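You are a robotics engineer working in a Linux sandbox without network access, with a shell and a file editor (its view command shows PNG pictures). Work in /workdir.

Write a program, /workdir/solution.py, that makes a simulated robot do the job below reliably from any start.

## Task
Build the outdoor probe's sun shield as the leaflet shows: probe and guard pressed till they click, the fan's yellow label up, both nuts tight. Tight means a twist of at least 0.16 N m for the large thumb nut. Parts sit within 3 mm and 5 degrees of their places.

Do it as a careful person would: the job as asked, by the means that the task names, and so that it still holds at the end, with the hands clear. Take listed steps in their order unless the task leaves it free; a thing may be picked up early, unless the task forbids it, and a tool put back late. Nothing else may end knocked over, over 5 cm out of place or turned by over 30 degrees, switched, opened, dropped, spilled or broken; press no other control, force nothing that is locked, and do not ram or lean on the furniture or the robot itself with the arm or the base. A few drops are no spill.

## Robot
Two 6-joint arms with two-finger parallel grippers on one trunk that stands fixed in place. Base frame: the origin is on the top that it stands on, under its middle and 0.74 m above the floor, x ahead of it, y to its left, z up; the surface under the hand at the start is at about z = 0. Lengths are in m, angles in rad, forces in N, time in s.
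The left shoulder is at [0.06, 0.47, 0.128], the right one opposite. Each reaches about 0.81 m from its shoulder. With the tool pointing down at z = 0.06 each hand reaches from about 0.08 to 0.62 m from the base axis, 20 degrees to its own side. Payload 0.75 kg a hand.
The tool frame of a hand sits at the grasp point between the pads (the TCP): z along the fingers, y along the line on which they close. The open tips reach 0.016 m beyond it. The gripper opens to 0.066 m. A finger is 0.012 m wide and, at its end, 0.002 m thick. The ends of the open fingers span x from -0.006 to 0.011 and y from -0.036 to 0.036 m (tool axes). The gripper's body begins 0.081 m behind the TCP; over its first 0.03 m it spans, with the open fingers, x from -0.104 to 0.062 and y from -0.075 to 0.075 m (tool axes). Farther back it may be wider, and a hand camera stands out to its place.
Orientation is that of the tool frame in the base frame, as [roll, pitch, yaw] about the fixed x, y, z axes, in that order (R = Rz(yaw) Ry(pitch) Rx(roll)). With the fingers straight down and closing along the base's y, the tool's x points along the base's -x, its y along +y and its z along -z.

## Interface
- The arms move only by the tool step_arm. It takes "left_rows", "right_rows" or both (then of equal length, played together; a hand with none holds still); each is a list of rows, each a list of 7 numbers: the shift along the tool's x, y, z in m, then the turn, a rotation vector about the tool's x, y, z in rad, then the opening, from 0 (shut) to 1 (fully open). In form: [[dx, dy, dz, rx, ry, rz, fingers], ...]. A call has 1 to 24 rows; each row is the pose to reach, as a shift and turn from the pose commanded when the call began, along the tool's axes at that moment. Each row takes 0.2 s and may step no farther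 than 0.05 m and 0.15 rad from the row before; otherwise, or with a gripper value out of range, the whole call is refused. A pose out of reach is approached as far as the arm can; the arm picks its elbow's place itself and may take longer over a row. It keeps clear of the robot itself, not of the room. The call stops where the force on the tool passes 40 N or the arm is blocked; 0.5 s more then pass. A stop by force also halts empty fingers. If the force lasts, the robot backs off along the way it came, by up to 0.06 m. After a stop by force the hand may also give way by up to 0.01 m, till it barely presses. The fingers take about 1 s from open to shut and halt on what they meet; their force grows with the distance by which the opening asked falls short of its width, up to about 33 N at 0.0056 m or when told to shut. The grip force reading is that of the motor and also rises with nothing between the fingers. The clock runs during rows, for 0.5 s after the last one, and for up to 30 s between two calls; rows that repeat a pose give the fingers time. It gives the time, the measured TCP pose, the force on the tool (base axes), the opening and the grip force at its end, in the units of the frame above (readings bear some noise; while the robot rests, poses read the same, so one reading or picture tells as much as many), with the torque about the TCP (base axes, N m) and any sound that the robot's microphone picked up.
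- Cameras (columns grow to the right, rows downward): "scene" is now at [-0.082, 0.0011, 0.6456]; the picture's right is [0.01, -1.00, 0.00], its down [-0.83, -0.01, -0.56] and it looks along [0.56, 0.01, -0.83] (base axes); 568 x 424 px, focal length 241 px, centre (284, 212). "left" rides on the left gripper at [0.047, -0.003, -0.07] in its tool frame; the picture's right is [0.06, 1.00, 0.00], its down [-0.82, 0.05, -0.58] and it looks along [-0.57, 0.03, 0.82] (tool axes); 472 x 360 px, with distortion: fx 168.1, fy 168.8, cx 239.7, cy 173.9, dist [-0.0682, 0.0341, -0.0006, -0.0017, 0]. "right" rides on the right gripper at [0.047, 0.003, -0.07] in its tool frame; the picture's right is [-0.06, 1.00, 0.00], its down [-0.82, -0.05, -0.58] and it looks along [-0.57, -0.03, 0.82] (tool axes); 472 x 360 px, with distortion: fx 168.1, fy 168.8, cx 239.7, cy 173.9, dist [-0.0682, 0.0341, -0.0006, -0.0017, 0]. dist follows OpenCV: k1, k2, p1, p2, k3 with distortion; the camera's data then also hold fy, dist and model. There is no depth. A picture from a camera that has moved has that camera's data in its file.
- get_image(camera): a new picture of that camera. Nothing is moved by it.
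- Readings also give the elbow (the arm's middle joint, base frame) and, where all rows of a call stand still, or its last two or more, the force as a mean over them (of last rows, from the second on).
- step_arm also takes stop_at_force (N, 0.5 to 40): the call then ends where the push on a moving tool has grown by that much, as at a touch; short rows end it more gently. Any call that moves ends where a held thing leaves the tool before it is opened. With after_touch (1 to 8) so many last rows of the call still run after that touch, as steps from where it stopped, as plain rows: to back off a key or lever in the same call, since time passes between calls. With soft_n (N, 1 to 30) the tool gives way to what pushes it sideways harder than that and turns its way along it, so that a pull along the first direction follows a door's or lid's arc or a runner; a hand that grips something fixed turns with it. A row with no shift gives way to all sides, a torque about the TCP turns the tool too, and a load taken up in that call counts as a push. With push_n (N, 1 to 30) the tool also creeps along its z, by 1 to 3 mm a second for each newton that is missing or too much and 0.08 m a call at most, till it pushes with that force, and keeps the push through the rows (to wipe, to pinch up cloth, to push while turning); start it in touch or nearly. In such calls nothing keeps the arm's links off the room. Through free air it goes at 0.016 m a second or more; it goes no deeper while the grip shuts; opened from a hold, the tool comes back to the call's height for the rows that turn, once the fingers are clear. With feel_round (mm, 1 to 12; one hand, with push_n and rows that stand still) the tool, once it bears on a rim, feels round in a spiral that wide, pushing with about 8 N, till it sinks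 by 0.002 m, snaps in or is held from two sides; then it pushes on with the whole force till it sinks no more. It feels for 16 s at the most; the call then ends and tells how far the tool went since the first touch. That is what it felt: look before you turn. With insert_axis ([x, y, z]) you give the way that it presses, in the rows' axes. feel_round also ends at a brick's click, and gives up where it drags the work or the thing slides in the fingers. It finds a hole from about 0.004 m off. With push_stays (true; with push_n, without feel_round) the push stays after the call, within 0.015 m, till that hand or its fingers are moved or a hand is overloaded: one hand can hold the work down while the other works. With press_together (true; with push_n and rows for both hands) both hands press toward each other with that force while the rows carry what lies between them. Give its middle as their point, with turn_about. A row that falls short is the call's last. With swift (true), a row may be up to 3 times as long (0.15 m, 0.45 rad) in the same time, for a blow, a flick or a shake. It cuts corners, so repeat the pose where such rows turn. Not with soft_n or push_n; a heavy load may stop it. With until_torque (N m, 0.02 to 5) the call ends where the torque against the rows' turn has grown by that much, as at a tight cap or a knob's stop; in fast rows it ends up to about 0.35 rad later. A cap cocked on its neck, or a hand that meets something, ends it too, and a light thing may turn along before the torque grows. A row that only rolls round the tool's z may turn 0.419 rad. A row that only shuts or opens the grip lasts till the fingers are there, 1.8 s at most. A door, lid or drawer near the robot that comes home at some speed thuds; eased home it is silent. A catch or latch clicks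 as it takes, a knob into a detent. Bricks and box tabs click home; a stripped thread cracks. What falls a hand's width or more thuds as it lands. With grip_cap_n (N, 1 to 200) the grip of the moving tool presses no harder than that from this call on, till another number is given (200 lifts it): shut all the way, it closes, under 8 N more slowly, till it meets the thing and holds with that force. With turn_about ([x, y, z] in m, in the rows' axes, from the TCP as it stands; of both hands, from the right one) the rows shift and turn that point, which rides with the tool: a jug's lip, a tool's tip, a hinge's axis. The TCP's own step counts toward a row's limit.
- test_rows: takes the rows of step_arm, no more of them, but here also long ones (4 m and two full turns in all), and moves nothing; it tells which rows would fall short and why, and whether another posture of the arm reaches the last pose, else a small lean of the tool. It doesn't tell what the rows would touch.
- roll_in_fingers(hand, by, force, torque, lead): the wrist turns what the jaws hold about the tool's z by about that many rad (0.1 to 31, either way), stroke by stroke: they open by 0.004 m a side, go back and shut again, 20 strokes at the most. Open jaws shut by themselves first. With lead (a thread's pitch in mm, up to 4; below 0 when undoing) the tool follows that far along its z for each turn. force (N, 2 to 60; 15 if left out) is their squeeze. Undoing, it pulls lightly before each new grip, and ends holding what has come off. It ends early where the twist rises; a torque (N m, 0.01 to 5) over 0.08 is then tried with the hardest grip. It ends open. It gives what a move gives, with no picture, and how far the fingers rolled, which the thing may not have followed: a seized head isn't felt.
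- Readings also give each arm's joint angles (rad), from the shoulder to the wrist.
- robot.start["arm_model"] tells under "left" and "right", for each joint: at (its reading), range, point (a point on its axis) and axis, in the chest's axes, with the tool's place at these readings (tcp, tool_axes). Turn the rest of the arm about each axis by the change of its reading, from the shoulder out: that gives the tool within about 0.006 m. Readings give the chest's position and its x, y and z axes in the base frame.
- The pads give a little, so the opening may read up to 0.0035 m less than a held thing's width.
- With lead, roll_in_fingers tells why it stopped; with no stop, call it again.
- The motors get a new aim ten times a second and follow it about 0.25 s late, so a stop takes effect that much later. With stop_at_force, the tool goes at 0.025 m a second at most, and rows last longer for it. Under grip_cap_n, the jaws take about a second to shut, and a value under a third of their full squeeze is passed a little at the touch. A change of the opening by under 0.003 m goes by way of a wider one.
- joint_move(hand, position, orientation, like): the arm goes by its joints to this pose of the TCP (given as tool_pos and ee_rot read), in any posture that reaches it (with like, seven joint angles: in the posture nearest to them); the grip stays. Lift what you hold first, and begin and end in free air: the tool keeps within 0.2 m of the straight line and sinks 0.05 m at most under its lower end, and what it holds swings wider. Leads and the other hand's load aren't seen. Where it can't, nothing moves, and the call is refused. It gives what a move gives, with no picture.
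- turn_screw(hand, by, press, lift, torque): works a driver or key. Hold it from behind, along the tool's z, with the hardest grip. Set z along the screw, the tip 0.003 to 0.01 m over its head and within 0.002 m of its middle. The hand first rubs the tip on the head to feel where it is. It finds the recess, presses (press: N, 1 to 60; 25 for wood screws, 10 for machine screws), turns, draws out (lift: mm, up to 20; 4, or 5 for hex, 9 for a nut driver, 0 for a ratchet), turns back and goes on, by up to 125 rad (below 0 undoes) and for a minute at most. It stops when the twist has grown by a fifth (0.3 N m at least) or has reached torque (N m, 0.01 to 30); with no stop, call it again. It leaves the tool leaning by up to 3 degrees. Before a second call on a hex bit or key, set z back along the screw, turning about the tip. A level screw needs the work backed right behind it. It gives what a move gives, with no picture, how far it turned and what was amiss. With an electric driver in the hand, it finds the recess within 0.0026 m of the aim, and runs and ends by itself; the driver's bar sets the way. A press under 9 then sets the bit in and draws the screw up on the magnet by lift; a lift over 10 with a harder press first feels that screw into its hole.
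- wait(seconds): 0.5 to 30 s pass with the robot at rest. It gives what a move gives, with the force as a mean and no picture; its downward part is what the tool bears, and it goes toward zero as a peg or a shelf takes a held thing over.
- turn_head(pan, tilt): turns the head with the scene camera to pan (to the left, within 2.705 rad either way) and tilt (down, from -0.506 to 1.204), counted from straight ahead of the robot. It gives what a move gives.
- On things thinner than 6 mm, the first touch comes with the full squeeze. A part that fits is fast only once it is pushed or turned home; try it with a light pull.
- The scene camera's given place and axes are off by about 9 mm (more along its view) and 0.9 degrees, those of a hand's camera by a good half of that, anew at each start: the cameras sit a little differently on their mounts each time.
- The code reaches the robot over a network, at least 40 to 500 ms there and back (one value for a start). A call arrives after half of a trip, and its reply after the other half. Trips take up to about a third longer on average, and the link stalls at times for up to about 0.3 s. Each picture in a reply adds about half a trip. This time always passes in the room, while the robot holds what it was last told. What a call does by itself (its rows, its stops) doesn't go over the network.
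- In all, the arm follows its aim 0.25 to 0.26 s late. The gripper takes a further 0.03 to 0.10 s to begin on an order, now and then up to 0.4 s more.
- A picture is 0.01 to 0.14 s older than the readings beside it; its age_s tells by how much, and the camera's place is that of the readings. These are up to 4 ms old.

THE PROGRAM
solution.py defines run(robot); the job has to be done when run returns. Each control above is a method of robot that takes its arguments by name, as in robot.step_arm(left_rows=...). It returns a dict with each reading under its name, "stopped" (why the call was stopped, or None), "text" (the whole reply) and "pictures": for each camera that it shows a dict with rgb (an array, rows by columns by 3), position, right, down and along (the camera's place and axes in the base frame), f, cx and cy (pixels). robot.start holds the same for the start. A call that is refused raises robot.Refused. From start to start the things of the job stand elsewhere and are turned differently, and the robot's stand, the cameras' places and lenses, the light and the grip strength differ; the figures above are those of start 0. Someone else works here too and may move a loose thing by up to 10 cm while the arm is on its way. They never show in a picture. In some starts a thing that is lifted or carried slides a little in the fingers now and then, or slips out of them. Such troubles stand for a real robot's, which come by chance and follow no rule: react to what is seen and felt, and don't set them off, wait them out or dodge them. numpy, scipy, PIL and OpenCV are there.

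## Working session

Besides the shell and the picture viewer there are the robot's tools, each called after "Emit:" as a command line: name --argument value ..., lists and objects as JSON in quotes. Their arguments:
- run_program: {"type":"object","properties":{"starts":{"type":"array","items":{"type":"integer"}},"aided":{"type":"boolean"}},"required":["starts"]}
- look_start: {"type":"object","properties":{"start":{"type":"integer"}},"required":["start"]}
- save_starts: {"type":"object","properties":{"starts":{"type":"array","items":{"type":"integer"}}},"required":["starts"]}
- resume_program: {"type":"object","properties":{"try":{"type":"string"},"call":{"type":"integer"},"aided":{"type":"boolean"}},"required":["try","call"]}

Start 0 reads:
time_s: 0.0
left_tool_pos: [0.3751, 0.2967, 0.2178]
left_ee_rot: [3.134, -0.014, 3.14]
left_ft_force: [-0.5, -0.2, -0.6]
left_ft_torque: [0.01, -0.01, 0.0]
left_opening: 0.066
left_grip_force: 0.0
left_joint angles: [0.503, 0.012, 0.0, 1.592, 0.0, 1.553, 0.499]
left_elbow: [0.115, 0.4401, 0.427]
right_tool_pos: [0.3504, -0.0444, 0.2157]
right_ee_rot: [-3.128, -0.01, -3.136]
right_ft_force: [-0.4, 0.5, 0.4]
right_ft_torque: [-0.02, 0.03, -0.01]
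right_opening: 0.066
right_grip_force: 0.0
right_joint angles: [0.972, 0.663, 0.0, 0.613, 0.002, 1.883, 0.967]
right_elbow: [0.1911, -0.2789, 0.3281]
chest position: [0.0001, 0.0, 0.1278]
chest axes: [[1.0, 0.0004, 0.0], [-0.0004, 1.0, 0.0], [0.0, 0.0, 1.0]]
head pan, tilt: [0.014, 0.979]
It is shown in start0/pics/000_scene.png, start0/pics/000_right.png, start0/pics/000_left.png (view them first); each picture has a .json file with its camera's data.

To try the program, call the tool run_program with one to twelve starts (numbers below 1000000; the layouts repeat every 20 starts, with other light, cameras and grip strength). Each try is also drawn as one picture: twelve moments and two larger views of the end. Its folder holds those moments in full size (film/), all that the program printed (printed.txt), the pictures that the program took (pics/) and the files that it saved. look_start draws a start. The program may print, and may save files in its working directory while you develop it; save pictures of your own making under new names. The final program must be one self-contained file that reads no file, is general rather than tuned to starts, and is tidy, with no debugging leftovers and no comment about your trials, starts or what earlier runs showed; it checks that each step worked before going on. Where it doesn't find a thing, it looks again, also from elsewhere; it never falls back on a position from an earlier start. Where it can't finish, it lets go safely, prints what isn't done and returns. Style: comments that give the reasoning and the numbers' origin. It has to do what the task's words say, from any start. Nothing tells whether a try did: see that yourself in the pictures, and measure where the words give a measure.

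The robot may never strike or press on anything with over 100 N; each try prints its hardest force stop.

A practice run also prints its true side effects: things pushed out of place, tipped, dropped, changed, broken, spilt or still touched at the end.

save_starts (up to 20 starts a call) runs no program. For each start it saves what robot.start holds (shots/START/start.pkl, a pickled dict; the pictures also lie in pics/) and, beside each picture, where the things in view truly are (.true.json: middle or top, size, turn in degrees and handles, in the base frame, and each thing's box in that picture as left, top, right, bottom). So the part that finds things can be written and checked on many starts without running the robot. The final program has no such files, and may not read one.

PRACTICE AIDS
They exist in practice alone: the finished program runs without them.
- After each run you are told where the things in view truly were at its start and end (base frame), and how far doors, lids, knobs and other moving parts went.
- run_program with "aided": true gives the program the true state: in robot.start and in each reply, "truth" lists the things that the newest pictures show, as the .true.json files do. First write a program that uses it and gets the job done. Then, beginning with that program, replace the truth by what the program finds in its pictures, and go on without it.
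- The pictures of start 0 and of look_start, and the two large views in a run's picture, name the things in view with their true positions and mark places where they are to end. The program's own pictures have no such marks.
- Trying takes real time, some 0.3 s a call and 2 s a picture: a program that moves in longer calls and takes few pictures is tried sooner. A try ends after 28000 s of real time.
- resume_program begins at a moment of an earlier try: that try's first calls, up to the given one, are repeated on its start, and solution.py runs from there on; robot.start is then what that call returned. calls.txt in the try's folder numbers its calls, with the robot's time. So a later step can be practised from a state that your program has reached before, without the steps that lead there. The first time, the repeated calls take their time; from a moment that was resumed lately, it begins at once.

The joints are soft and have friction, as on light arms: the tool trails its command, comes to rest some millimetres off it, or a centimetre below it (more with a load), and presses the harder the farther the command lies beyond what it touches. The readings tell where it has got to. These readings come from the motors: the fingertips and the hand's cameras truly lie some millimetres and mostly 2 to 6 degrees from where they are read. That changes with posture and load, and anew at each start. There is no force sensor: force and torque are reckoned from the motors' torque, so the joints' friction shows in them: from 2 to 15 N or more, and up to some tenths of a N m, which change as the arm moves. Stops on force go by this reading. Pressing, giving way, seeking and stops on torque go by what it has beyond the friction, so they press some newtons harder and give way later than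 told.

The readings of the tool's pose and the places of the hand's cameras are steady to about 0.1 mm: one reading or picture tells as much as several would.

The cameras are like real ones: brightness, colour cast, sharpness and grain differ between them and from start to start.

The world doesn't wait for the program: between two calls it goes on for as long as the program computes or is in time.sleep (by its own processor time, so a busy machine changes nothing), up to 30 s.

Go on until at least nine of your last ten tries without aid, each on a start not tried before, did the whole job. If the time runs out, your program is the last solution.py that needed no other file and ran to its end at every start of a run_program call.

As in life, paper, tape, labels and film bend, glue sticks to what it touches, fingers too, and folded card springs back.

```bash
cd /workdir; ls -laR . | head -50; cat start0/pics/*.json; nproc; free -g
```

```text
.:
total 16
drwxr-xr-x  4 agent agent 4096 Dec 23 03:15 .
drwxr-xr-x 22 root  root  4096 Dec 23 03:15 ..
drwxr-xr-x  2 agent agent 4096 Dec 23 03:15 pics
drwxr-xr-x  3 agent agent 4096 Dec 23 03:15 start0

./pics:
total 8
drwxr-xr-x 2 agent agent 4096 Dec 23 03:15 .
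drwxr-xr-x 4 agent agent 4096 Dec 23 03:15 ..

./start0:
total 12
drwxr-xr-x 3 agent agent 4096 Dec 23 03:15 .
drwxr-xr-x 4 agent agent 4096 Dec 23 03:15 ..
drwxr-xr-x 2 agent agent 4096 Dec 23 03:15 pics

./start0/pics:
total 888
drwxr-xr-x 2 agent agent   4096 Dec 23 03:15 .
drwxr-xr-x 3 agent agent   4096 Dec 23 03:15 ..
-rw-r--r-- 1 agent agent    277 Jan  1  1970 000_left.json
-rw-r--r-- 1 agent agent 284889 Jan  1  1970 000_left.png
-rw-r--r-- 1 agent agent    280 Jan  1  1970 000_right.json
-rw-r--r-- 1 agent agent 227572 Jan  1  1970 000_right.png
-rw-r--r-- 1 agent agent    196 Jan  1  1970 000_scene.json
-rw-r--r-- 1 agent agent 369806 Jan  1  1970 000_scene.png
{"position": [0.3288, 0.2918, 0.288], "right": [-0.0579, 0.9983, 0.0069], "down": [0.8242, 0.0439, 0.5647], "along": [0.5634, 0.0384, -0.8252], "f": 168.1, "cx": 239.7, "cy": 173.9, "fy": 168.8, "dist": [-0.0682, 0.0341, -0.0006, -0.0017, 0], "model": "radial", "age_s": 0.088}{"position": [0.3038, -0.0406, 0.2853], "right": [0.0545, 0.9984, -0.0144], "down": [0.8226, -0.0367, 0.5675], "along": [0.5661, -0.0427, -0.8232], "f": 168.1, "cx": 239.7, "cy": 173.9, "fy": 168.8, "dist": [-0.0682, 0.0341, -0.0006, -0.0017, 0], "model": "radial", "age_s": 0.08}{"position": [-0.082, 0.0011, 0.6456], "right": [0.0144, -0.9999, 0.0], "down": [-0.8301, -0.012, -0.5574], "along": [0.5574, 0.008, -0.8302], "f": 240.7, "cx": 284.0, "cy": 212.0, "age_s": 0.098}2
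               total        used        free      shared  buff/cache   available
Mem:               3           0           3           0           0           3
Swap:              0           0           0
```

View /workdir/start0/pics/000_scene.png

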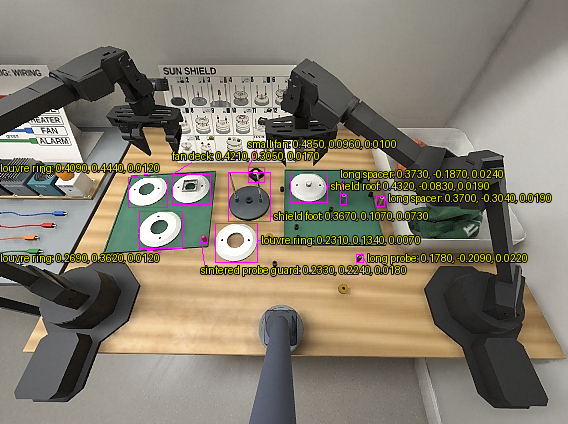

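View /workdir/start0/pics/000_right.png

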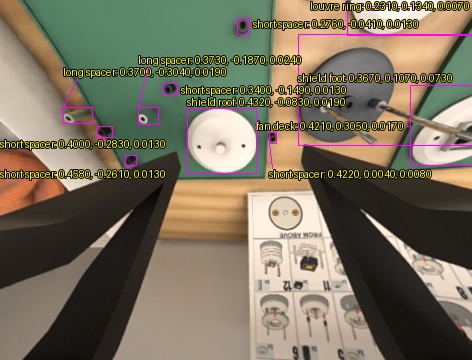

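View /workdir/start0/pics/000_left.png

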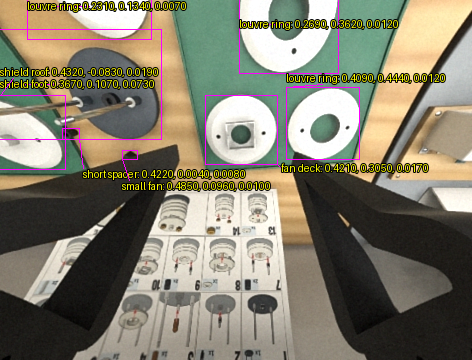

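Emit:
save_starts --starts '[0,1,2,3,4,5,6,7,8,9,10,11,12,13,14,15,16,17,18,19]'

```text
shots/0: start.pkl, pics/000_scene.true.json, pics/000_right.true.json, pics/000_left.true.json
shots/1: start.pkl, pics/000_scene.true.json, pics/000_right.true.json, pics/000_left.true.json
shots/2: start.pkl, pics/000_scene.true.json, pics/000_right.true.json, pics/000_left.true.json
shots/3: start.pkl, pics/000_scene.true.json, pics/000_right.true.json, pics/000_left.true.json
shots/4: start.pkl, pics/000_scene.true.json, pics/000_right.true.json, pics/000_left.true.json
shots/5: start.pkl, pics/000_scene.true.json, pics/000_right.true.json, pics/000_left.true.json
shots/6: start.pkl, pics/000_scene.true.json, pics/000_right.true.json, pics/000_left.true.json
shots/7: start.pkl, pics/000_scene.true.json, pics/000_right.true.json, pics/000_left.true.json
shots/8: start.pkl, pics/000_scene.true.json, pics/000_right.true.json, pics/000_left.true.json
shots/9: start.pkl, pics/000_scene.true.json, pics/000_right.true.json, pics/000_left.true.json
shots/10: start.pkl, pics/000_scene.true.json, pics/000_right.true.json, pics/000_left.true.json
shots/11: start.pkl, pics/000_scene.true.json, pics/000_right.true.json, pics/000_left.true.json
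shots/12: start.pkl, pics/000_scene.true.json, pics/000_right.true.json, pics/000_left.true.json
shots/13: start.pkl, pics/000_scene.true.json, pics/000_right.true.json, pics/000_left.true.json
shots/14: start.pkl, pics/000_scene.true.json, pics/000_right.true.json, pics/000_left.true.json
shots/15: start.pkl, pics/000_scene.true.json, pics/000_right.true.json, pics/000_left.true.json
shots/16: start.pkl, pics/000_scene.true.json, pics/000_right.true.json, pics/000_left.true.json
shots/17: start.pkl, pics/000_scene.true.json, pics/000_right.true.json, pics/000_left.true.json
shots/18: start.pkl, pics/000_scene.true.json, pics/000_right.true.json, pics/000_left.true.json
shots/19: start.pkl, pics/000_scene.true.json, pics/000_right.true.json, pics/000_left.true.json
```

Emit:
look_start --start 1

```text
time_s: 0.0
left_tool_pos: [0.3709, 0.191, 0.217]
left_ee_rot: [3.131, -0.011, 3.14]
left_ft_force: [-0.4, 0.0, 0.1]
left_ft_torque: [-0.04, 0.0, 0.01]
left_opening: 0.066
left_grip_force: 0.2
left_joint angles: [0.731, 0.211, 0.0, 1.333, 0.0, 1.613, 0.728]
left_elbow: [0.15, 0.3891, 0.4091]
right_tool_pos: [0.3402, -0.0924, 0.2159]
right_ee_rot: [-3.127, -0.011, -3.136]
right_ft_force: [-1.4, 0.7, 0.2]
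right_ft_torque: [-0.04, 0.0, -0.02]
right_opening: 0.066
right_grip_force: 0.1
right_joint angles: [0.932, 0.417, 0.0, 1.028, 0.002, 1.714, 0.927]
right_elbow: [0.1649, -0.3291, 0.3779]
chest position: [0.0, -0.0001, 0.1278]
chest axes: [[1.0, 0.0004, 0.0], [-0.0004, 1.0, 0.0], [0.0, 0.0, 1.0]]
head pan, tilt: [0.304, 1.066]
pictures: runs/002_start1/pics/000_scene.png, runs/002_start1/pics/000_right.png, runs/002_start1/pics/000_left.png
```

```bash
cd /workdir; ls shots/0 shots/0/pics; cat shots/0/pics/000_scene.true.json; echo; cat shots/0/pics/000_right.true.json; python3 -c "
import pickle
d=pickle.load(open('shots/0/start.pkl','rb'))
for k,v in d.items():
    if k!='pictures': print(k,':',v)
for k,v in d['pictures'].items():
    print(k,{a:(b if a!='rgb' else b.shape) for a,b in v.items()})
"; python3 -V; pip list 2>/dev/null
```

```text
shots/0:
pics
start.pkl

shots/0/pics:
000_left.json
000_left.png
000_left.true.json
000_right.json
000_right.png
000_right.true.json
000_scene.json
000_scene.png
000_scene.true.json
{"time_s": 0.0, "things": [{"name": "shield foot", "centre": [0.367, 0.107, 0.073], "size": [0.13, 0.13, 0.146], "yaw": -90.0, "tilt": 0, "foot_top_z": [0.0, 0.146], "box": [228, 172, 270, 221]}, {"name": "louvre ring", "centre": [0.269, 0.362, 0.012], "size": [0.12, 0.117, 0.014], "yaw": 20.0, "tilt": 0, "foot_top_z": [0.005, 0.019], "box": [139, 211, 182, 248]}, {"name": "short spacer", "centre": [0.4, -0.283, 0.013], "size": [0.013, 0.013, 0.016], "yaw": 159.0, "tilt": 0, "foot_top_z": [0.005, 0.021]}, {"name": "short spacer", "centre": [0.276, -0.041, 0.013], "size": [0.013, 0.013, 0.016], "yaw": -76.0, "tilt": 0, "foot_top_z": [0.005, 0.021]}, {"name": "louvre ring", "centre": [0.231, 0.134, 0.007], "size": [0.12, 0.117, 0.014], "yaw": 90.0, "tilt":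 0, "foot_top_z": [0.0, 0.014], "box": [215, 223, 257, 262]}, {"name": "short spacer", "centre": [0.34, -0.149, 0.013], "size": [0.013, 0.013, 0.016], "yaw": -76.0, "tilt": 0, "foot_top_z": [0.005, 0.021]}, {"name": "louvre ring", "centre": [0.409, 0.444, 0.012], "size": [0.12, 0.117, 0.014], "yaw": -85.0, "tilt": 0, "foot_top_z": [0.005, 0.019], "box": [128, 177, 167, 207]}, {"name": "short spacer", "centre": [0.422, 0.004, 0.008], "size": [0.013, 0.013, 0.016], "yaw": -77.0, "tilt": 0, "foot_top_z": [0.0, 0.016]}, {"name": "short spacer", "centre": [0.458, -0.261, 0.013], "size": [0.013, 0.013, 0.016], "yaw": -53.0, "tilt": 0, "foot_top_z": [0.005, 0.021]}, {"name": "fan deck", "centre": [0.421, 0.305, 0.017], "size": [0.12, 0.117, 0.024], "yaw": -85.0, "tilt": 0, "foot_top_z": [0.005, 0.029], "box": [172, 174, 210, 204]}, {"name": "small fan", "centre": [0.485, 0.096, 0.01], "size": [0.04, 0.04, 0.02], "yaw": 47.0, "tilt": 0, "foot_top_z": [0.0, 0.02], "box": [248, 167, 264, 182]}, {"name": "shield roof", "centre": [0.432, -0.083, 0.019], "size": [0.12, 0.117, 0.028], "yaw": -90.0, "tilt": 0, "foot_top_z": [0.005, 0.034], "box": [290, 173, 327, 202]}, {"name": "long spacer", "centre": [0.37, -0.304, 0.019], "size": [0.013, 0.013, 0.038], "yaw": 140.0, "tilt": 0, "foot_top_z": [0.0, 0.038], "box": [376, 196, 384, 206]}, {"name": "long spacer", "centre": [0.373, -0.187, 0.024], "size": [0.013, 0.013, 0.038], "yaw": 149.0, "tilt": 0, "foot_top_z": [0.005, 0.043], "box": [340, 194, 346, 204]}, {"name": "long probe", "centre": [0.178, -0.209, 0.022], "size": [0.012, 0.012, 0.043], "yaw": -161.0, "tilt": 0, "foot_top_z": [0.0, 0.043], "box": [356, 254, 363, 262]}, {"name": "sintered probe guard", "centre": [0.233, 0.224, 0.018], "size": [0.013, 0.013, 0.025], "yaw": 169.0,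 "tilt": 0, "foot_top_z": [0.005, 0.03], "box": [201, 235, 207, 242]}]}
{"time_s": 0.0, "things": [{"name": "shield foot", "centre": [0.367, 0.107, 0.073], "size": [0.13, 0.13, 0.146], "yaw": -90.0, "tilt": 0, "foot_top_z": [0.0, 0.146], "box": [298, 34, 500, 145]}, {"name": "louvre ring", "centre": [0.269, 0.362, 0.012], "size": [0.12, 0.117, 0.014], "yaw": 20.0, "tilt": 0, "foot_top_z": [0.005, 0.019]}, {"name": "short spacer", "centre": [0.4, -0.283, 0.013], "size": [0.013, 0.013, 0.016], "yaw": 159.0, "tilt": 0, "foot_top_z": [0.005, 0.021], "box": [97, 126, 112, 137]}, {"name": "short spacer", "centre": [0.276, -0.041, 0.013], "size": [0.013, 0.013, 0.016], "yaw": -76.0, "tilt": 0, "foot_top_z": [0.005, 0.021], "box": [237, 18, 249, 34]}, {"name": "louvre ring", "centre": [0.231, 0.134, 0.007], "size": [0.12, 0.117, 0.014], "yaw": 90.0, "tilt": 0, "foot_top_z": [0.0, 0.014], "box": [347, -50, 494, 35]}, {"name": "short spacer", "centre": [0.34, -0.149, 0.013], "size": [0.013, 0.013, 0.016], "yaw": -76.0, "tilt": 0, "foot_top_z": [0.005, 0.021], "box": [163, 83, 177, 95]}, {"name": "louvre ring", "centre": [0.409, 0.444, 0.012], "size": [0.12, 0.117, 0.014], "yaw": -85.0, "tilt": 0, "foot_top_z": [0.005, 0.019]}, {"name": "short spacer", "centre": [0.422, 0.004, 0.008], "size": [0.013, 0.013, 0.016], "yaw": -77.0, "tilt": 0, "foot_top_z": [0.0, 0.016], "box": [269, 132, 276, 143]}, {"name": "short spacer", "centre": [0.458, -0.261, 0.013], "size": [0.013, 0.013, 0.016], "yaw": -53.0, "tilt": 0, "foot_top_z": [0.005, 0.021], "box": [125, 155, 136, 165]}, {"name": "fan deck", "centre": [0.421, 0.305, 0.017], "size": [0.12, 0.117, 0.024], "yaw": -85.0, "tilt": 0, "foot_top_z": [0.005, 0.029], "box": [410, 85, 514, 165]}, {"name": "small fan", "centre": [0.485, 0.096, 0.01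], "size": [0.04, 0.04, 0.02], "yaw": 47.0, "tilt": 0, "foot_top_z": [0.0, 0.02]}, {"name": "shield roof", "centre": [0.432, -0.083, 0.019], "size": [0.12, 0.117, 0.028], "yaw": -90.0, "tilt": 0, "foot_top_z": [0.005, 0.034], "box": [187, 108, 256, 173]}, {"name": "long spacer", "centre": [0.37, -0.304, 0.019], "size": [0.013, 0.013, 0.038], "yaw": 140.0, "tilt": 0, "foot_top_z": [0.0, 0.038], "box": [63, 107, 92, 123]}, {"name": "long spacer", "centre": [0.373, -0.187, 0.024], "size": [0.013, 0.013, 0.038], "yaw": 149.0, "tilt": 0, "foot_top_z": [0.005, 0.043], "box": [138, 107, 158, 124]}, {"name": "long probe", "centre": [0.178, -0.209, 0.022], "size": [0.012, 0.012, 0.043], "yaw": -161.0, "tilt": 0, "foot_top_z": [0.0, 0.043]}, {"name": "sintered probe guard", "centre": [0.233, 0.224, 0.018], "size": [0.013, 0.013, 0.025], "yaw": 169.0, "tilt": 0, "foot_top_z": [0.005, 0.03]}]}stopped : None
text : time_s: 0.0
left_tool_pos: [0.3751, 0.2967, 0.2178]
left_ee_rot: [3.134, -0.014, 3.14]
left_ft_force: [-0.5, -0.2, -0.6]
left_ft_torque: [0.01, -0.01, 0.0]
left_opening: 0.066
left_grip_force: 0.0
left_joint angles: [0.503, 0.012, 0.0, 1.592, 0.0, 1.553, 0.499]
left_elbow: [0.115, 0.4401, 0.427]
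right_tool_pos: [0.3504, -0.0444, 0.2157]
right_ee_rot: [-3.128, -0.01, -3.136]
right_ft_force: [-0.4, 0.5, 0.4]
right_ft_torque: [-0.02, 0.03, -0.01]
right_opening: 0.066
right_grip_force: 0.0
right_joint angles: [0.972, 0.663, 0.0, 0.613, 0.002, 1.883, 0.967]
right_elbow: [0.1911, -0.2789, 0.3281]
chest position: [0.0001, 0.0, 0.1278]
chest axes: [[1.0, 0.0004, 0.0], [-0.0004, 1.0, 0.0], [0.0, 0.0, 1.0]]
head pan, tilt: [0.014, 0.979]
time_s : 0.0
left_tool_pos : [0.3751, 0.2967, 0.2178]
left_ee_rot : [3.134, -0.014, 3.14]
left_ft_force : [-0.5, -0.2, -0.6]
left_ft_torque : [0.01, -0.01, 0.0]
left_opening : 0.066
left_grip_force : 0.0
left_joint angles : [0.503, 0.012, 0.0, 1.592, 0.0, 1.553, 0.499]
left_elbow : [0.115, 0.4401, 0.427]
right_tool_pos : [0.3504, -0.0444, 0.2157]
right_ee_rot : [-3.128, -0.01, -3.136]
right_ft_force : [-0.4, 0.5, 0.4]
right_ft_torque : [-0.02, 0.03, -0.01]
right_opening : 0.066
right_grip_force : 0.0
right_joint angles : [0.972, 0.663, 0.0, 0.613, 0.002, 1.883, 0.967]
right_elbow : [0.1911, -0.2789, 0.3281]
chest position : [0.0001, 0.0, 0.1278]
chest axes : [[1.0, 0.0004, 0.0], [-0.0004, 1.0, 0.0], [0.0, 0.0, 1.0]]
head pan, tilt : [0.014, 0.979]
arm_model : {'left': {'at': [0.50265, 0.01169, 0.0, 1.59209, 0.0007, 1.55334, 0.49899], 'range': [[-3.05433, 3.05433], [-1.81514, 1.22173], [0.0, 0.0], [0.03491, 3.10669], [-3.05433, 3.05433], [-1.8326, 2.19911], [-3.05433, 3.05433]], 'point': [[0.06, 0.47, -0.048], [0.06, 0.47, 0.0], [0.06, 0.47, 0.0], [0.1152, 0.4396, 0.2993], [0.2904, 0.3433, 0.2927], [0.378, 0.2952, 0.2895], [0.3765, 0.2959, 0.1847]], 'axis': [[0.0, 0.0, -1.0], [0.4818, 0.8763, 0.0], [0.0, 0.0, 0.0], [0.4818, 0.8763, 0.0], [-0.8758, 0.4816, 0.0329], [0.4818, 0.8763, -0.0007], [0.0139, -0.0069, 0.9999]], 'slides': [False, False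, False, False, False, False, False], 'tcp': [0.3753, 0.2965, 0.0897], 'tool_axes': [[-0.9999, 0.0029, 0.0131], [0.003, 1.0, 0.0068], [-0.0131, 0.0069, -0.9999]]}, 'right': {'at': [0.97145, 0.66235, 0.0, 0.61313, 0.0014, 1.88304, 0.96691], 'range': [[-3.05433, 3.05433], [-1.81514, 1.22173], [0.0, 0.0], [0.03491, 3.10669], [-3.05433, 3.05433], [-1.8326, 2.19911], [-3.05433, 3.05433]], 'point': [[0.06, -0.47, -0.048], [0.06, -0.47, 0.0], [0.06, -0.47, 0.0], [0.1906, -0.2789, 0.2], [0.2985, -0.1209, 0.2582], [0.3525, -0.0419, 0.2873], [0.3513, -0.0433, 0.1826]], 'axis': [[0.0, 0.0, 1.0], [-0.8257, 0.5641, 0.0], [0.0, 0.0, 0.0], [-0.8257, 0.5641, 0.0], [0.5397, 0.79, 0.2911], [-0.826, 0.5637, 0.0014], [-0.0107, -0.0132, -0.9999]], 'slides': [False, False, False, False, False, False, False], 'tcp': [0.3504, -0.0445, 0.0876], 'tool_axes': [[-0.9999, -0.0041, 0.01], [-0.0042, 0.9999, -0.0132], [-0.0099, -0.0132, -0.9999]]}}
scene {'position': array([-0.082 ,  0.0011,  0.6456]), 'right': array([ 0.0144, -0.9999,  0.    ]), 'down': array([-0.8301, -0.012 , -0.5574]), 'along': array([ 0.5574,  0.008 , -0.8302]), 'f': 240.7, 'cx': 284.0, 'cy': 212.0, 'age_s': 0.098, 'rgb': (424, 568, 3)}
right {'position': array([ 0.3038, -0.0406,  0.2853]), 'right': array([ 0.0545,  0.9984, -0.0144]), 'down': array([ 0.8226, -0.0367,  0.5675]), 'along': array([ 0.5661, -0.0427, -0.8232]), 'f': 168.1, 'cx': 239.7, 'cy': 173.9, 'fy': 168.8, 'dist': array([-0.0682,  0.0341, -0.0006, -0.0017,  0.    ]), 'model': 'radial', 'age_s': 0.08, 'rgb': (360, 472, 3)}
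left {'position': array([0.3288, 0.2918, 0.288 ]), 'right': array([-0.0579,  0.9983,  0.0069]), 'down': array([0.8242, 0.0439, 0.5647]), 'along': array([ 0.5634,  0.0384, -0.8252]), 'f': 168.1, 'cx': 239.7, 'cy': 173.9, 'fy': 168.8, 'dist': array([-0.0682,  0.0341, -0.0006, -0.0017,  0.    ]), 'model': 'radial', 'age_s': 0.088, 'rgb': (360, 472, 3)}
Python 3.13.15
```

View /workdir/runs/002_start1/pics/000_scene.png

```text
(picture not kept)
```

```bash
cd /workdir; mkdir -p tools v; cat > tools/tab.py <<'E'
import json,glob
for s in range(20):
    seen={}
    for c in ('scene','left','right'):
        for t in json.load(open(f'shots/{s}/pics/000_{c}.true.json'))['things']:
            seen[(t['name'],tuple(t['centre']))]=t
    print('---',s,len(seen))
    by={}
    for (n,c),t in seen.items(): by.setdefault(n,[]).append(t)
    for n in sorted(by):
        print('  ',n,by[n][0]['size'] if s<1 or n not in ('shield foot','louvre ring','short spacer','fan deck','small fan','shield roof','long spacer') else '',' '.join(f"({t['centre'][0]:.3f},{t['centre'][1]:.3f},{t['foot_top_z'][0]*1000:.0f};{t['yaw']:.0f}{'' if t['tilt']==0 else ' T%d'%t['tilt']})" for t in by[n]))
E
python3 tools/tab.py; python3 -c "
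import cv2,scipy,numpy;print(cv2.__version__,scipy.__version__,numpy.__version__)"; python3 -c "import torch" ; python3 -c "import mujoco"; python3 -c "import matplotlib"; which gcc g++ cc
```

```text
--- 0 16
   fan deck [0.12, 0.117, 0.024] (0.421,0.305,5;-85)
   long probe [0.012, 0.012, 0.043] (0.178,-0.209,0;-161)
   long spacer [0.013, 0.013, 0.038] (0.370,-0.304,0;140) (0.373,-0.187,5;149)
   louvre ring [0.12, 0.117, 0.014] (0.269,0.362,5;20) (0.231,0.134,0;90) (0.409,0.444,5;-85)
   shield foot [0.13, 0.13, 0.146] (0.367,0.107,0;-90)
   shield roof [0.12, 0.117, 0.028] (0.432,-0.083,5;-90)
   short spacer [0.013, 0.013, 0.016] (0.400,-0.283,5;159) (0.276,-0.041,5;-76) (0.340,-0.149,5;-76) (0.422,0.004,0;-77) (0.458,-0.261,5;-53)
   sintered probe guard [0.013, 0.013, 0.025] (0.233,0.224,5;169)
   small fan [0.04, 0.04, 0.02] (0.485,0.096,0;47)
--- 1 16
   fan deck  (0.422,0.313,5;-79)
   long probe [0.012, 0.012, 0.043] (0.340,-0.012,5;118)
   long spacer  (0.100,-0.199,0;-34) (0.563,-0.188,0;-119)
   louvre ring  (0.259,0.424,5;-79) (0.285,0.286,5;-79) (0.396,0.450,5;-79)
   shield foot  (0.395,0.092,0;-86)
   shield roof  (0.423,-0.098,5;-176)
   short spacer  (0.215,0.129,0;70) (0.246,0.050,0;151) (0.415,-0.193,5;-56) (0.519,-0.231,0;-14) (0.299,-0.266,5;-88) (0.190,0.093,0;36)
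   small fan  (0.114,-0.119,0;-65)
--- 2 16
   fan deck  (0.413,0.270,5;-95)
   long probe [0.012, 0.012, 0.043] (0.498,0.134,0;146)
   long spacer  (0.326,-0.078,5;-10) (0.293,-0.169,5;-150)
   louvre ring  (0.287,0.422,5;-95) (0.261,0.274,5;-172) (0.426,0.410,5;-95)
   shield foot  (0.369,0.101,0;-90)
   shield roof  (0.432,-0.083,5;-90)
   short spacer  (0.652,-0.189,0;-149) (0.219,0.131,0;-138) (0.134,-0.235,0;150) (0.436,-0.245,5;24) (0.197,0.027,0;-54) (0.252,0.068,0;150)
   small fan  (0.108,-0.167,0;88)
--- 3 16
   fan deck  (0.419,0.247,5;-92)
   long probe [0.012, 0.012, 0.043] (0.129,0.096,0;-37)
   long spacer  (0.616,-0.315,0;-77) (0.215,-0.336,0;-78)
   louvre ring  (0.284,0.391,5;-92) (0.280,0.251,5;-92) (0.423,0.387,5;-92)
   shield foot  (0.393,0.071,0;172)
   shield roof  (0.432,-0.133,5;-90)
   short spacer  (0.156,0.033,0;-50) (0.232,-0.032,0;-51) (0.316,-0.353,0;-110) (0.437,-0.244,5;164) (0.193,-0.140,0;-7) (0.256,0.080,0;-111)
   small fan  (0.296,-0.277,5;121)
--- 4 16
   fan deck  (0.415,0.320,5;-85)
   long probe [0.012, 0.012, 0.043] (0.521,-0.148,0;-22)
   long spacer  (0.272,-0.028,5;29) (0.269,-0.259,5;134)
   louvre ring  (0.263,0.447,5;-85) (0.275,0.307,5;-85) (0.402,0.459,5;-85)
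   shield foot  (0.362,0.098,0;101)
   shield roof  (0.432,-0.083,5;-90)
   short spacer  (0.233,-0.282,5;61) (0.582,-0.188,0;164) (0.266,-0.073,5;139) (0.155,-0.189,0;-24) (0.329,-0.272,5;-159) (0.663,-0.206,0;135)
   small fan  (0.219,0.122,0;40)
--- 5 16
   fan deck  (0.419,0.322,5;-83)
   long probe [0.012, 0.012, 0.043] (0.500,0.072,0;-5)
   long spacer  (0.470,0.107,0;129) (0.281,-0.111,5;34)
   louvre ring  (0.262,0.444,5;-83) (0.280,0.305,5;-83) (0.401,0.461,5;-83)
   shield foot  (0.378,0.105,0;-89)
   shield roof  (0.432,-0.083,5;-90)
   short spacer  (0.134,-0.089,0;27) (0.335,-0.021,5;175) (0.152,-0.195,0;-132) (0.196,-0.053,0;26) (0.269,0.193,0;-50) (0.500,0.026,0;2)
   small fan  (0.420,-0.218,5;-94)
--- 6 16
   fan deck  (0.442,0.291,5;-90)
   long probe [0.012, 0.012, 0.043] (0.233,-0.146,5;-96)
   long spacer  (0.450,0.045,0;-3) (0.385,-0.279,5;-93)
   louvre ring  (0.302,0.432,5;-90) (0.302,0.292,5;-90) (0.442,0.431,5;-90)
   shield foot  (0.253,0.107,0;-7)
   shield roof  (0.432,-0.083,5;-90)
   short spacer  (0.481,-0.303,0;68) (0.547,-0.165,0;-69) (0.253,-0.030,5;143) (0.270,-0.194,5;58) (0.430,0.007,0;172) (0.167,-0.281,0;-166)
   small fan  (0.343,-0.218,5;18)
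--- 7 16
   fan deck  (0.405,0.284,5;-99)
   long probe [0.012, 0.012, 0.043] (0.493,0.124,0;-34)
   long spacer  (0.326,-0.058,5;-55) (0.588,-0.241,0;-156)
   louvre ring  (0.289,0.445,5;-99) (0.267,0.306,5;-99) (0.428,0.422,5;-99)
   shield foot  (0.365,0.106,0;84)
   shield roof  (0.432,-0.083,5;-90)
   short spacer  (0.345,-0.213,5;172) (0.189,-0.244,0;135) (0.347,-0.164,5;107) (0.159,0.062,0;-11) (0.192,-0.064,0;94)
   sintered probe guard [0.013, 0.013, 0.025] (0.279,-0.231,5;-114)
   small fan  (0.597,-0.163,0;-129)
--- 8 16
   fan deck  (0.434,0.299,5;-90)
   long probe [0.012, 0.012, 0.043] (0.203,-0.174,0;-52)
   long spacer  (0.081,-0.099,0;-65) (0.312,-0.252,5;-84)
   louvre ring  (0.295,0.440,5;-90) (0.294,0.300,5;-90) (0.435,0.439,5;-90)
   shield foot  (0.386,0.132,0;86)
   shield roof  (0.164,0.094,0;-96)
   short spacer  (0.431,-0.033,5;-154) (0.099,-0.252,0;-8) (0.375,-0.207,5;117) (0.430,0.004,0;-9) (0.633,-0.192,0;-60) (0.129,0.004,0;-27)
   small fan  (0.446,-0.121,5;-167)
--- 9 16
   fan deck  (0.408,0.296,5;-91)
   large thumb nut [0.025, 0.024, 0.014] (0.181,-0.147,0;153) (0.480,0.183,0;0)
   long probe [0.012, 0.012, 0.043] (0.231,-0.213,5;9)
   long spacer  (0.492,0.029,0;-102) (0.310,-0.015,5;-98)
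   louvre ring  (0.270,0.438,5;-91) (0.268,0.298,5;-91) (0.410,0.436,5;-91)
   shield foot  (0.373,0.114,0;-88)
   shield roof  (0.432,-0.083,5;-90)
   short spacer  (0.164,0.002,0;171) (0.162,-0.248,0;2) (0.601,-0.158,0;164)
   sintered probe guard [0.013, 0.013, 0.025] (0.433,0.007,0;-30)
   small fan  (0.581,-0.220,0;89)
--- 10 16
   fan deck  (0.436,0.308,5;-88)
   long probe [0.012, 0.012, 0.043] (0.270,0.198,0;-156)
   long spacer  (0.511,0.004,0;-19) (0.454,-0.206,5;61)
   louvre ring  (0.293,0.444,5;-88) (0.297,0.304,5;-88) (0.433,0.448,5;-88)
   shield foot  (0.404,0.121,0;-88)
   shield roof  (0.432,-0.083,5;-90)
   short spacer  (0.254,-0.045,5;30) (0.318,-0.307,0;59) (0.392,-0.282,5;-150) (0.555,-0.240,0;-67) (0.106,-0.223,0;174)
   sintered probe guard [0.013, 0.013, 0.025] (0.287,-0.256,5;1)
   small fan  (0.362,-0.213,5;118)
--- 11 16
   fan deck  (0.434,0.311,5;-89)
   long probe [0.012, 0.012, 0.043] (0.497,0.023,0;125)
   long spacer  (0.507,0.156,0;73) (0.336,-0.209,5;-71)
   louvre ring  (0.291,0.448,5;-89) (0.294,0.308,5;-89) (0.431,0.451,5;-89)
   shield foot  (0.312,0.114,0;-145)
   shield roof  (0.432,-0.083,5;-90)
   short spacer  (0.141,0.153,0;-64) (0.083,-0.091,0;159) (0.265,-0.131,5;-53) (0.552,-0.221,0;-169) (0.199,0.118,0;101) (0.143,-0.107,0;26)
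   small fan  (0.139,-0.023,0;16)
--- 12 16
   fan deck  (0.407,0.308,5;-93)
   large thumb nut [0.025, 0.024, 0.014] (0.214,-0.118,-3;3 T22)
   long spacer  (0.435,0.006,0;-79) (0.537,-0.142,0;114)
   louvre ring  (0.274,0.455,5;-93) (0.267,0.315,5;-93) (0.414,0.448,5;-93)
   shield foot  (0.381,0.134,0;-91)
   shield roof  (0.444,-0.098,5;-102)
   short spacer  (0.363,-0.202,5;33) (0.279,0.065,0;121) (0.622,-0.154,0;87) (0.140,-0.289,0;52) (0.215,-0.002,0;-119)
   sintered probe guard [0.013, 0.013, 0.025] (0.285,-0.030,5;-16)
   small fan  (0.407,-0.248,5;-43)
--- 13 16
   fan deck  (0.440,0.246,5;-92)
   long probe [0.012, 0.012, 0.043] (0.230,0.076,0;149)
   long spacer  (0.481,-0.014,0;83) (0.389,-0.352,0;-73)
   louvre ring  (0.304,0.390,5;-92) (0.300,0.250,5;-92) (0.444,0.386,5;-92)
   shield foot  (0.357,0.061,0;158)
   shield roof  (0.429,-0.148,5;127)
   short spacer  (0.095,-0.324,0;4) (0.243,-0.228,5;122) (0.327,-0.351,0;2) (0.426,-0.328,5;-150) (0.197,-0.137,0;-151)
   sintered probe guard [0.013, 0.013, 0.025] (0.291,-0.213,5;-59)
   small fan  (0.264,-0.281,5;-155)
--- 14 16
   fan deck  (0.429,0.306,5;-90)
   long probe [0.012, 0.012, 0.043] (0.264,-0.111,5;-107)
   long spacer  (0.508,0.127,0;116) (0.396,-0.216,5;-24)
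   louvre ring  (0.289,0.445,5;-90) (0.289,0.305,5;-90) (0.429,0.446,5;-90)
   shield foot  (0.367,0.107,0;-90)
   shield roof  (0.433,-0.101,5;-143)
   short spacer  (0.234,0.135,0;172) (0.341,0.004,0;137) (0.320,-0.069,5;-141) (0.297,-0.131,5;24) (0.276,-0.026,5;-131) (0.181,-0.005,0;-168)
   small fan  (0.154,-0.289,0;-62)
--- 15 16
   fan deck  (0.428,0.312,5;-95)
   long probe [0.012, 0.012, 0.043] (0.117,0.020,0;-177)
   long spacer  (0.234,-0.211,5;11) (0.176,-0.142,0;-39)
   louvre ring  (0.301,0.464,5;-95) (0.289,0.325,5;-95) (0.441,0.452,5;-95)
   shield foot  (0.440,0.108,0;-106)
   shield roof  (0.432,-0.083,5;-90)
   short spacer  (0.365,-0.173,5;-157) (0.306,-0.305,0;-36) (0.252,0.025,0;-108) (0.295,-0.076,5;120) (0.112,-0.245,0;142) (0.568,-0.205,0;27)
   small fan  (0.306,-0.220,5;-10)
--- 16 16
   fan deck  (0.417,0.288,5;-96)
   long probe [0.012, 0.012, 0.043] (0.185,0.004,0;177)
   long spacer  (0.504,0.005,0;144) (0.343,-0.307,0;33)
   louvre ring  (0.292,0.441,5;-96) (0.278,0.302,5;-96) (0.431,0.427,5;-96)
   shield foot  (0.354,0.101,0;-105)
   shield roof  (0.432,-0.083,5;-90)
   short spacer  (0.239,0.169,0;-58) (0.282,-0.274,5;100) (0.346,-0.243,5;-13) (0.499,0.076,0;-116) (0.284,-0.147,5;130)
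   sintered probe guard [0.013, 0.013, 0.025] (0.470,-0.173,5;-78)
   small fan  (0.290,-0.045,5;0)
--- 17 16
   fan deck  (0.438,0.305,5;-91)
   long probe [0.012, 0.012, 0.043] (0.126,-0.121,0;37)
   long spacer  (0.278,-0.165,5;76) (0.432,-0.197,5;-89)
   louvre ring  (0.301,0.449,5;-91) (0.161,0.241,0;-10) (0.441,0.445,5;-91)
   shield foot  (0.386,0.083,0;-6)
   shield roof  (0.432,-0.083,5;-90)
   short spacer  (0.172,-0.252,0;79) (0.170,0.000,0;8) (0.346,-0.302,0;-27) (0.505,0.173,0;-151) (0.375,-0.270,5;37) (0.349,-0.051,5;22)
   small fan  (0.290,-0.066,5;-158)
--- 18 16
   fan deck  (0.412,0.310,5;-90)
   long probe [0.012, 0.012, 0.043] (0.503,-0.210,5;-30)
   long spacer  (0.579,-0.166,0;163) (0.648,-0.181,0;59)
   louvre ring  (0.271,0.449,5;-90) (0.272,0.309,5;-90) (0.411,0.450,5;-90)
   shield foot  (0.383,0.109,0;3)
   shield roof  (0.432,-0.083,5;-90)
   short spacer  (0.237,-0.192,5;-62) (0.134,-0.236,0;-150) (0.189,0.111,0;-167) (0.315,-0.044,5;99) (0.176,-0.107,0;16) (0.481,0.115,0;119)
   small fan  (0.424,-0.217,5;99)
--- 19 16
   fan deck  (0.368,0.297,5;75)
   large thumb nut [0.025, 0.024, 0.014] (0.330,-0.126,5;-86)
   long spacer  (0.282,0.049,0;-115) (0.157,-0.282,0;179)
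   louvre ring  (0.300,0.446,5;-88) (0.190,0.184,0;-135) (0.440,0.450,5;-88)
   shield foot  (0.397,0.117,0;-96)
   shield roof  (0.432,-0.083,5;-90)
   short spacer  (0.270,-0.151,5;26) (0.344,0.016,0;-126) (0.277,-0.083,5;114) (0.331,-0.036,5;106) (0.405,-0.200,5;-81)
   sintered probe guard [0.013, 0.013, 0.025] (0.563,-0.137,0;87)
   small fan  (0.131,-0.009,0;136)
4.12.0 1.16.1 2.3.5Traceback (most recent call last):
  File "<string>", line 1, in <module>
    import torch
ModuleNotFoundError: No module named 'torch'
Traceback (most recent call last):
  File "<string>", line 1, in <module>
    import matplotlib
ModuleNotFoundError: No module named 'matplotlib'
which: no gcc in (/usr/local/sbin:/usr/local/bin:/usr/sbin:/usr/bin:/sbin:/bin)
which: no g++ in (/usr/local/sbin:/usr/local/bin:/usr/sbin:/usr/bin:/sbin:/bin)
which: no cc in (/usr/local/sbin:/usr/local/bin:/usr/sbin:/usr/bin:/sbin:/bin)
```

```bash
cd /workdir; cat > tools/up.py <<'E'
import sys,cv2
# up.py in out scale [x0 y0 x1 y1]
a=sys.argv
im=cv2.imread(a[1]); s=float(a[3])
if len(a)>4:
    x0,y0,x1,y1=map(int,a[4:8]); im=im[y0:y1,x0:x1]
if len(a)>8: im=cv2.rotate(im,cv2.ROTATE_180)
cv2.imwrite(a[2],cv2.resize(im,None,fx=s,fy=s,interpolation=cv2.INTER_CUBIC))
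E
python3 tools/up.py shots/0/pics/000_scene.png v/a.png 4 90 50 410 320; python3 tools/up.py shots/9/pics/000_scene.png v/b.png 2.4
```

```text
(no output)
```

View /workdir/v/a.png

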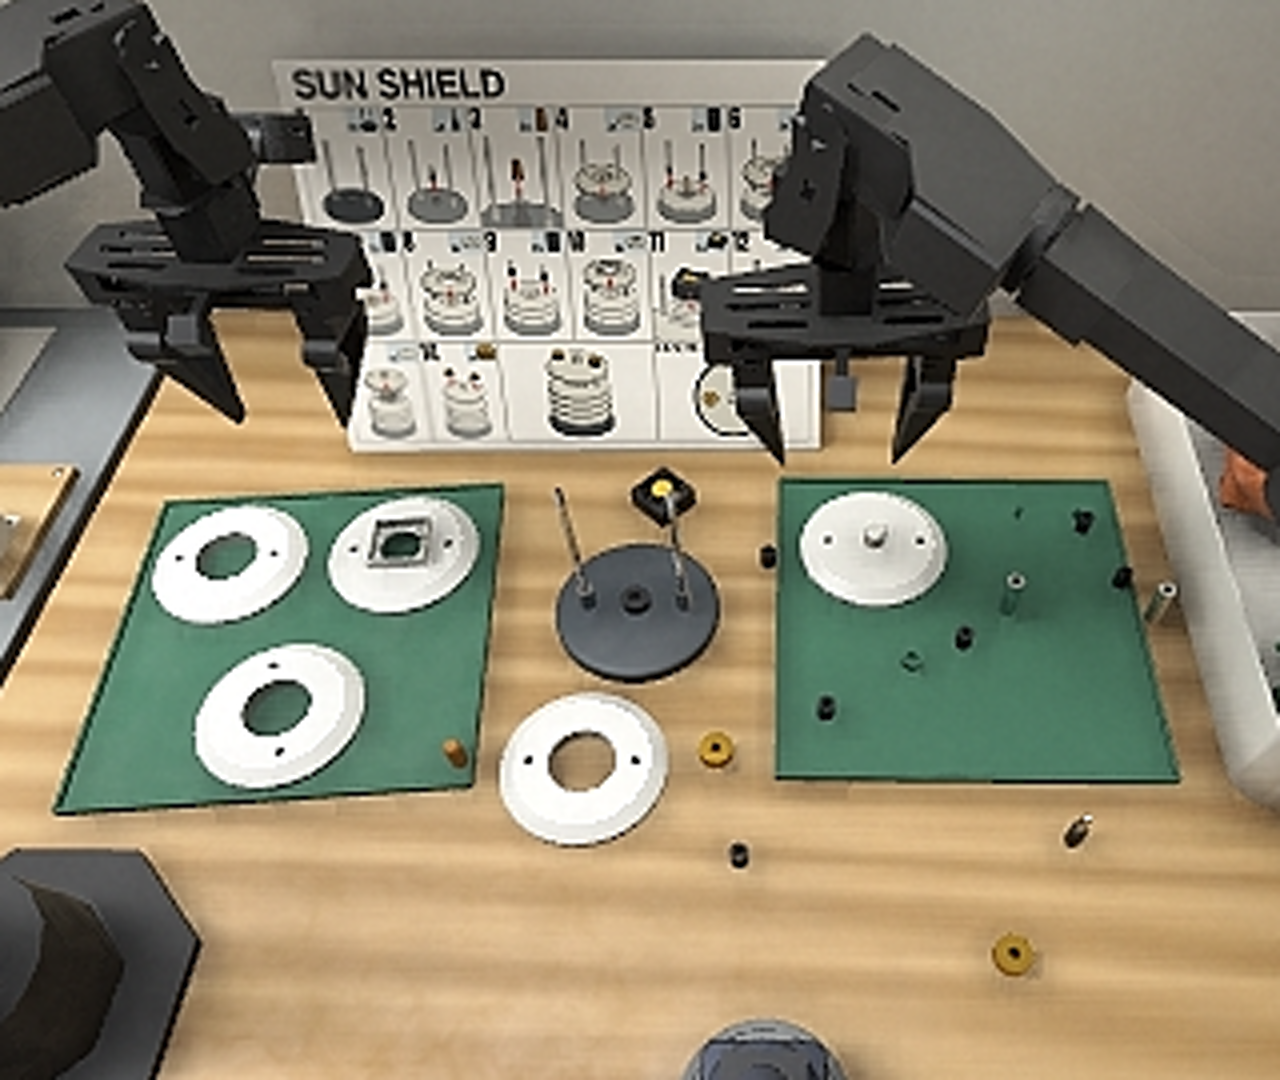

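View /workdir/v/b.png

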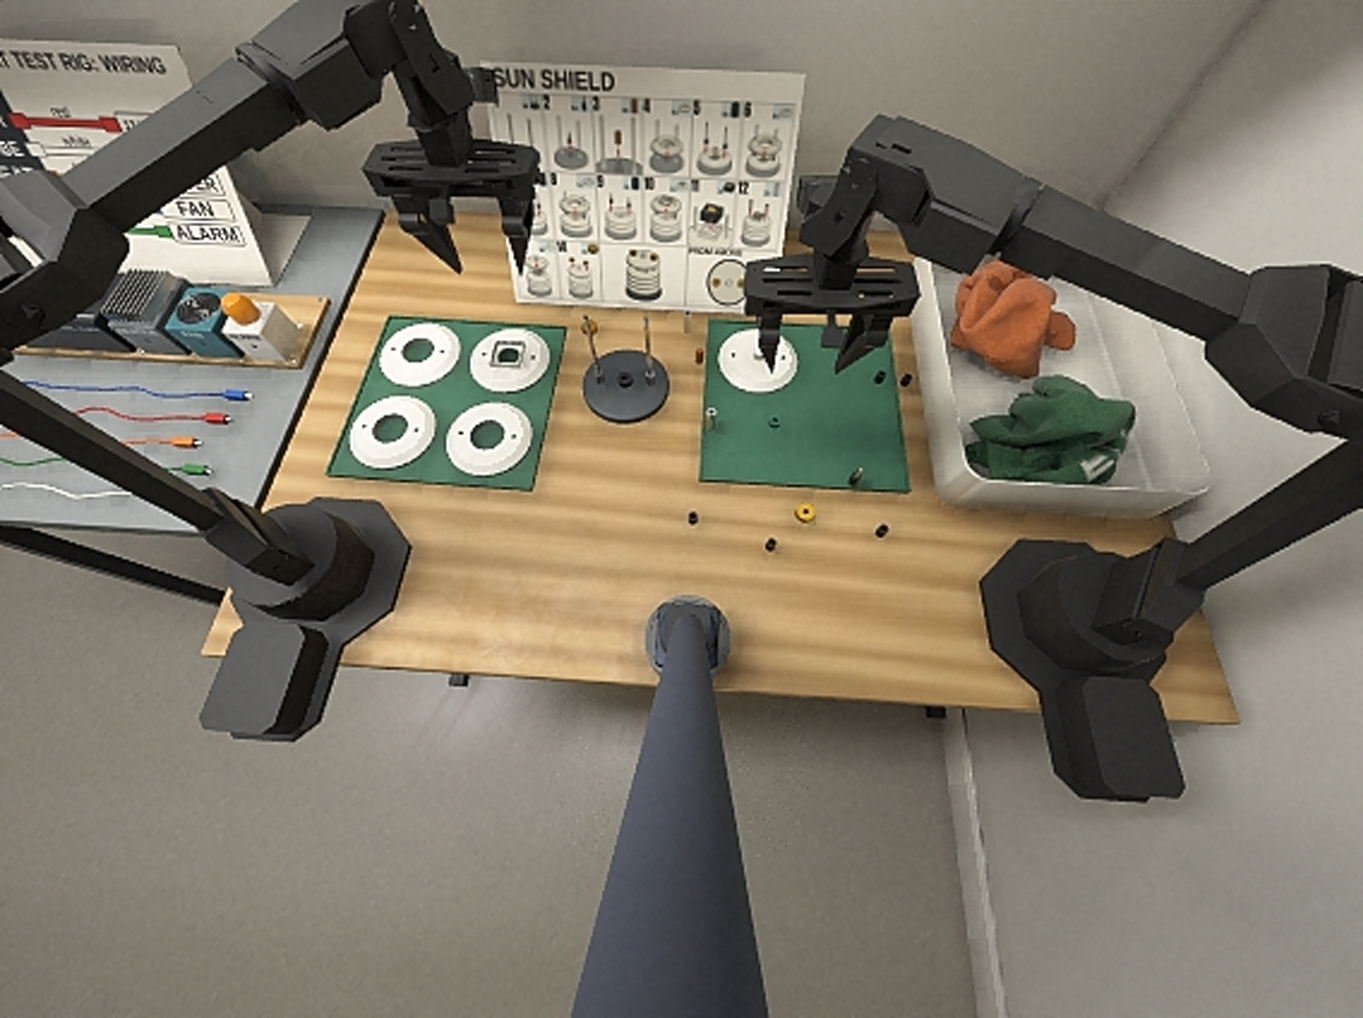

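```bash
cd /workdir; mkdir -p dev; cat > solution.py <<'E'
import numpy as np, os, time
from scipy.spatial.transform import Rotation as Rot
def R_of(rpy): return Rot.from_euler('xyz', rpy).as_matrix()
DOWN=np.diag([-1.,1,-1])
def Rz(a): return Rot.from_euler('z',a).as_matrix()
def Ry(a): return Rot.from_euler('y',a).as_matrix()
class Arm:
    def __init__(s,robot,side):
        s.r=robot; s.side=side; s.last=robot.start
        s.p=np.array(robot.start[side+'_tool_pos']); s.R=R_of(robot.start[side+'_ee_rot']); s.g=1.0
    def go(s,p,R=None,g=None,v=0.04,**kw):
        R=s.R if R is None else R
        if g is not None: s.g=g
        d=s.R.T@(np.array(p)-s.p); w=Rot.from_matrix(s.R.T@R).as_rotvec()
        n=int(max(1,np.ceil(np.linalg.norm(d)/v),np.ceil(np.linalg.norm(w)/0.14)))
        rows=[[*(d*k/n),*(w*k/n),s.g] for k in range(1,n+1)]
        o=s.r.step_arm(**{s.side+'_rows':[list(map(float,r)) for r in rows]},**kw)
        s.p=np.array(p,float); s.R=R; s.last=o
        print('cmd',s.p, Rot.from_matrix(R).as_euler('xyz')); print(o['text']); print(list(o.keys()), list(o['pictures'].keys()))
        return o
def run(robot):
    print(os.getcwd(), os.cpu_count())
    L=Arm(robot,'left'); R=Arm(robot,'right')
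    R.go([0.25,-0.3,0.3],DOWN)
    L.go([0.35,0.3,0.28],DOWN)
    for z in (0.26,0.2):
        for y in ((0.28,0.16,0.04) if z>0.21 else (0.04,0.16,0.28)):
            L.go([0.52,y,z],Ry(-1.0)@DOWN)
            t=time.time()
            o=robot.get_image(camera='left'); print(o['text'], time.time()-t)
    L.go([0.3,0.35,0.3],DOWN)
    o=robot.turn_head(pan=0.2,tilt=0.7); print(o['text'])
    robot.get_image(camera='scene')
E
```

```text
(no output)
```

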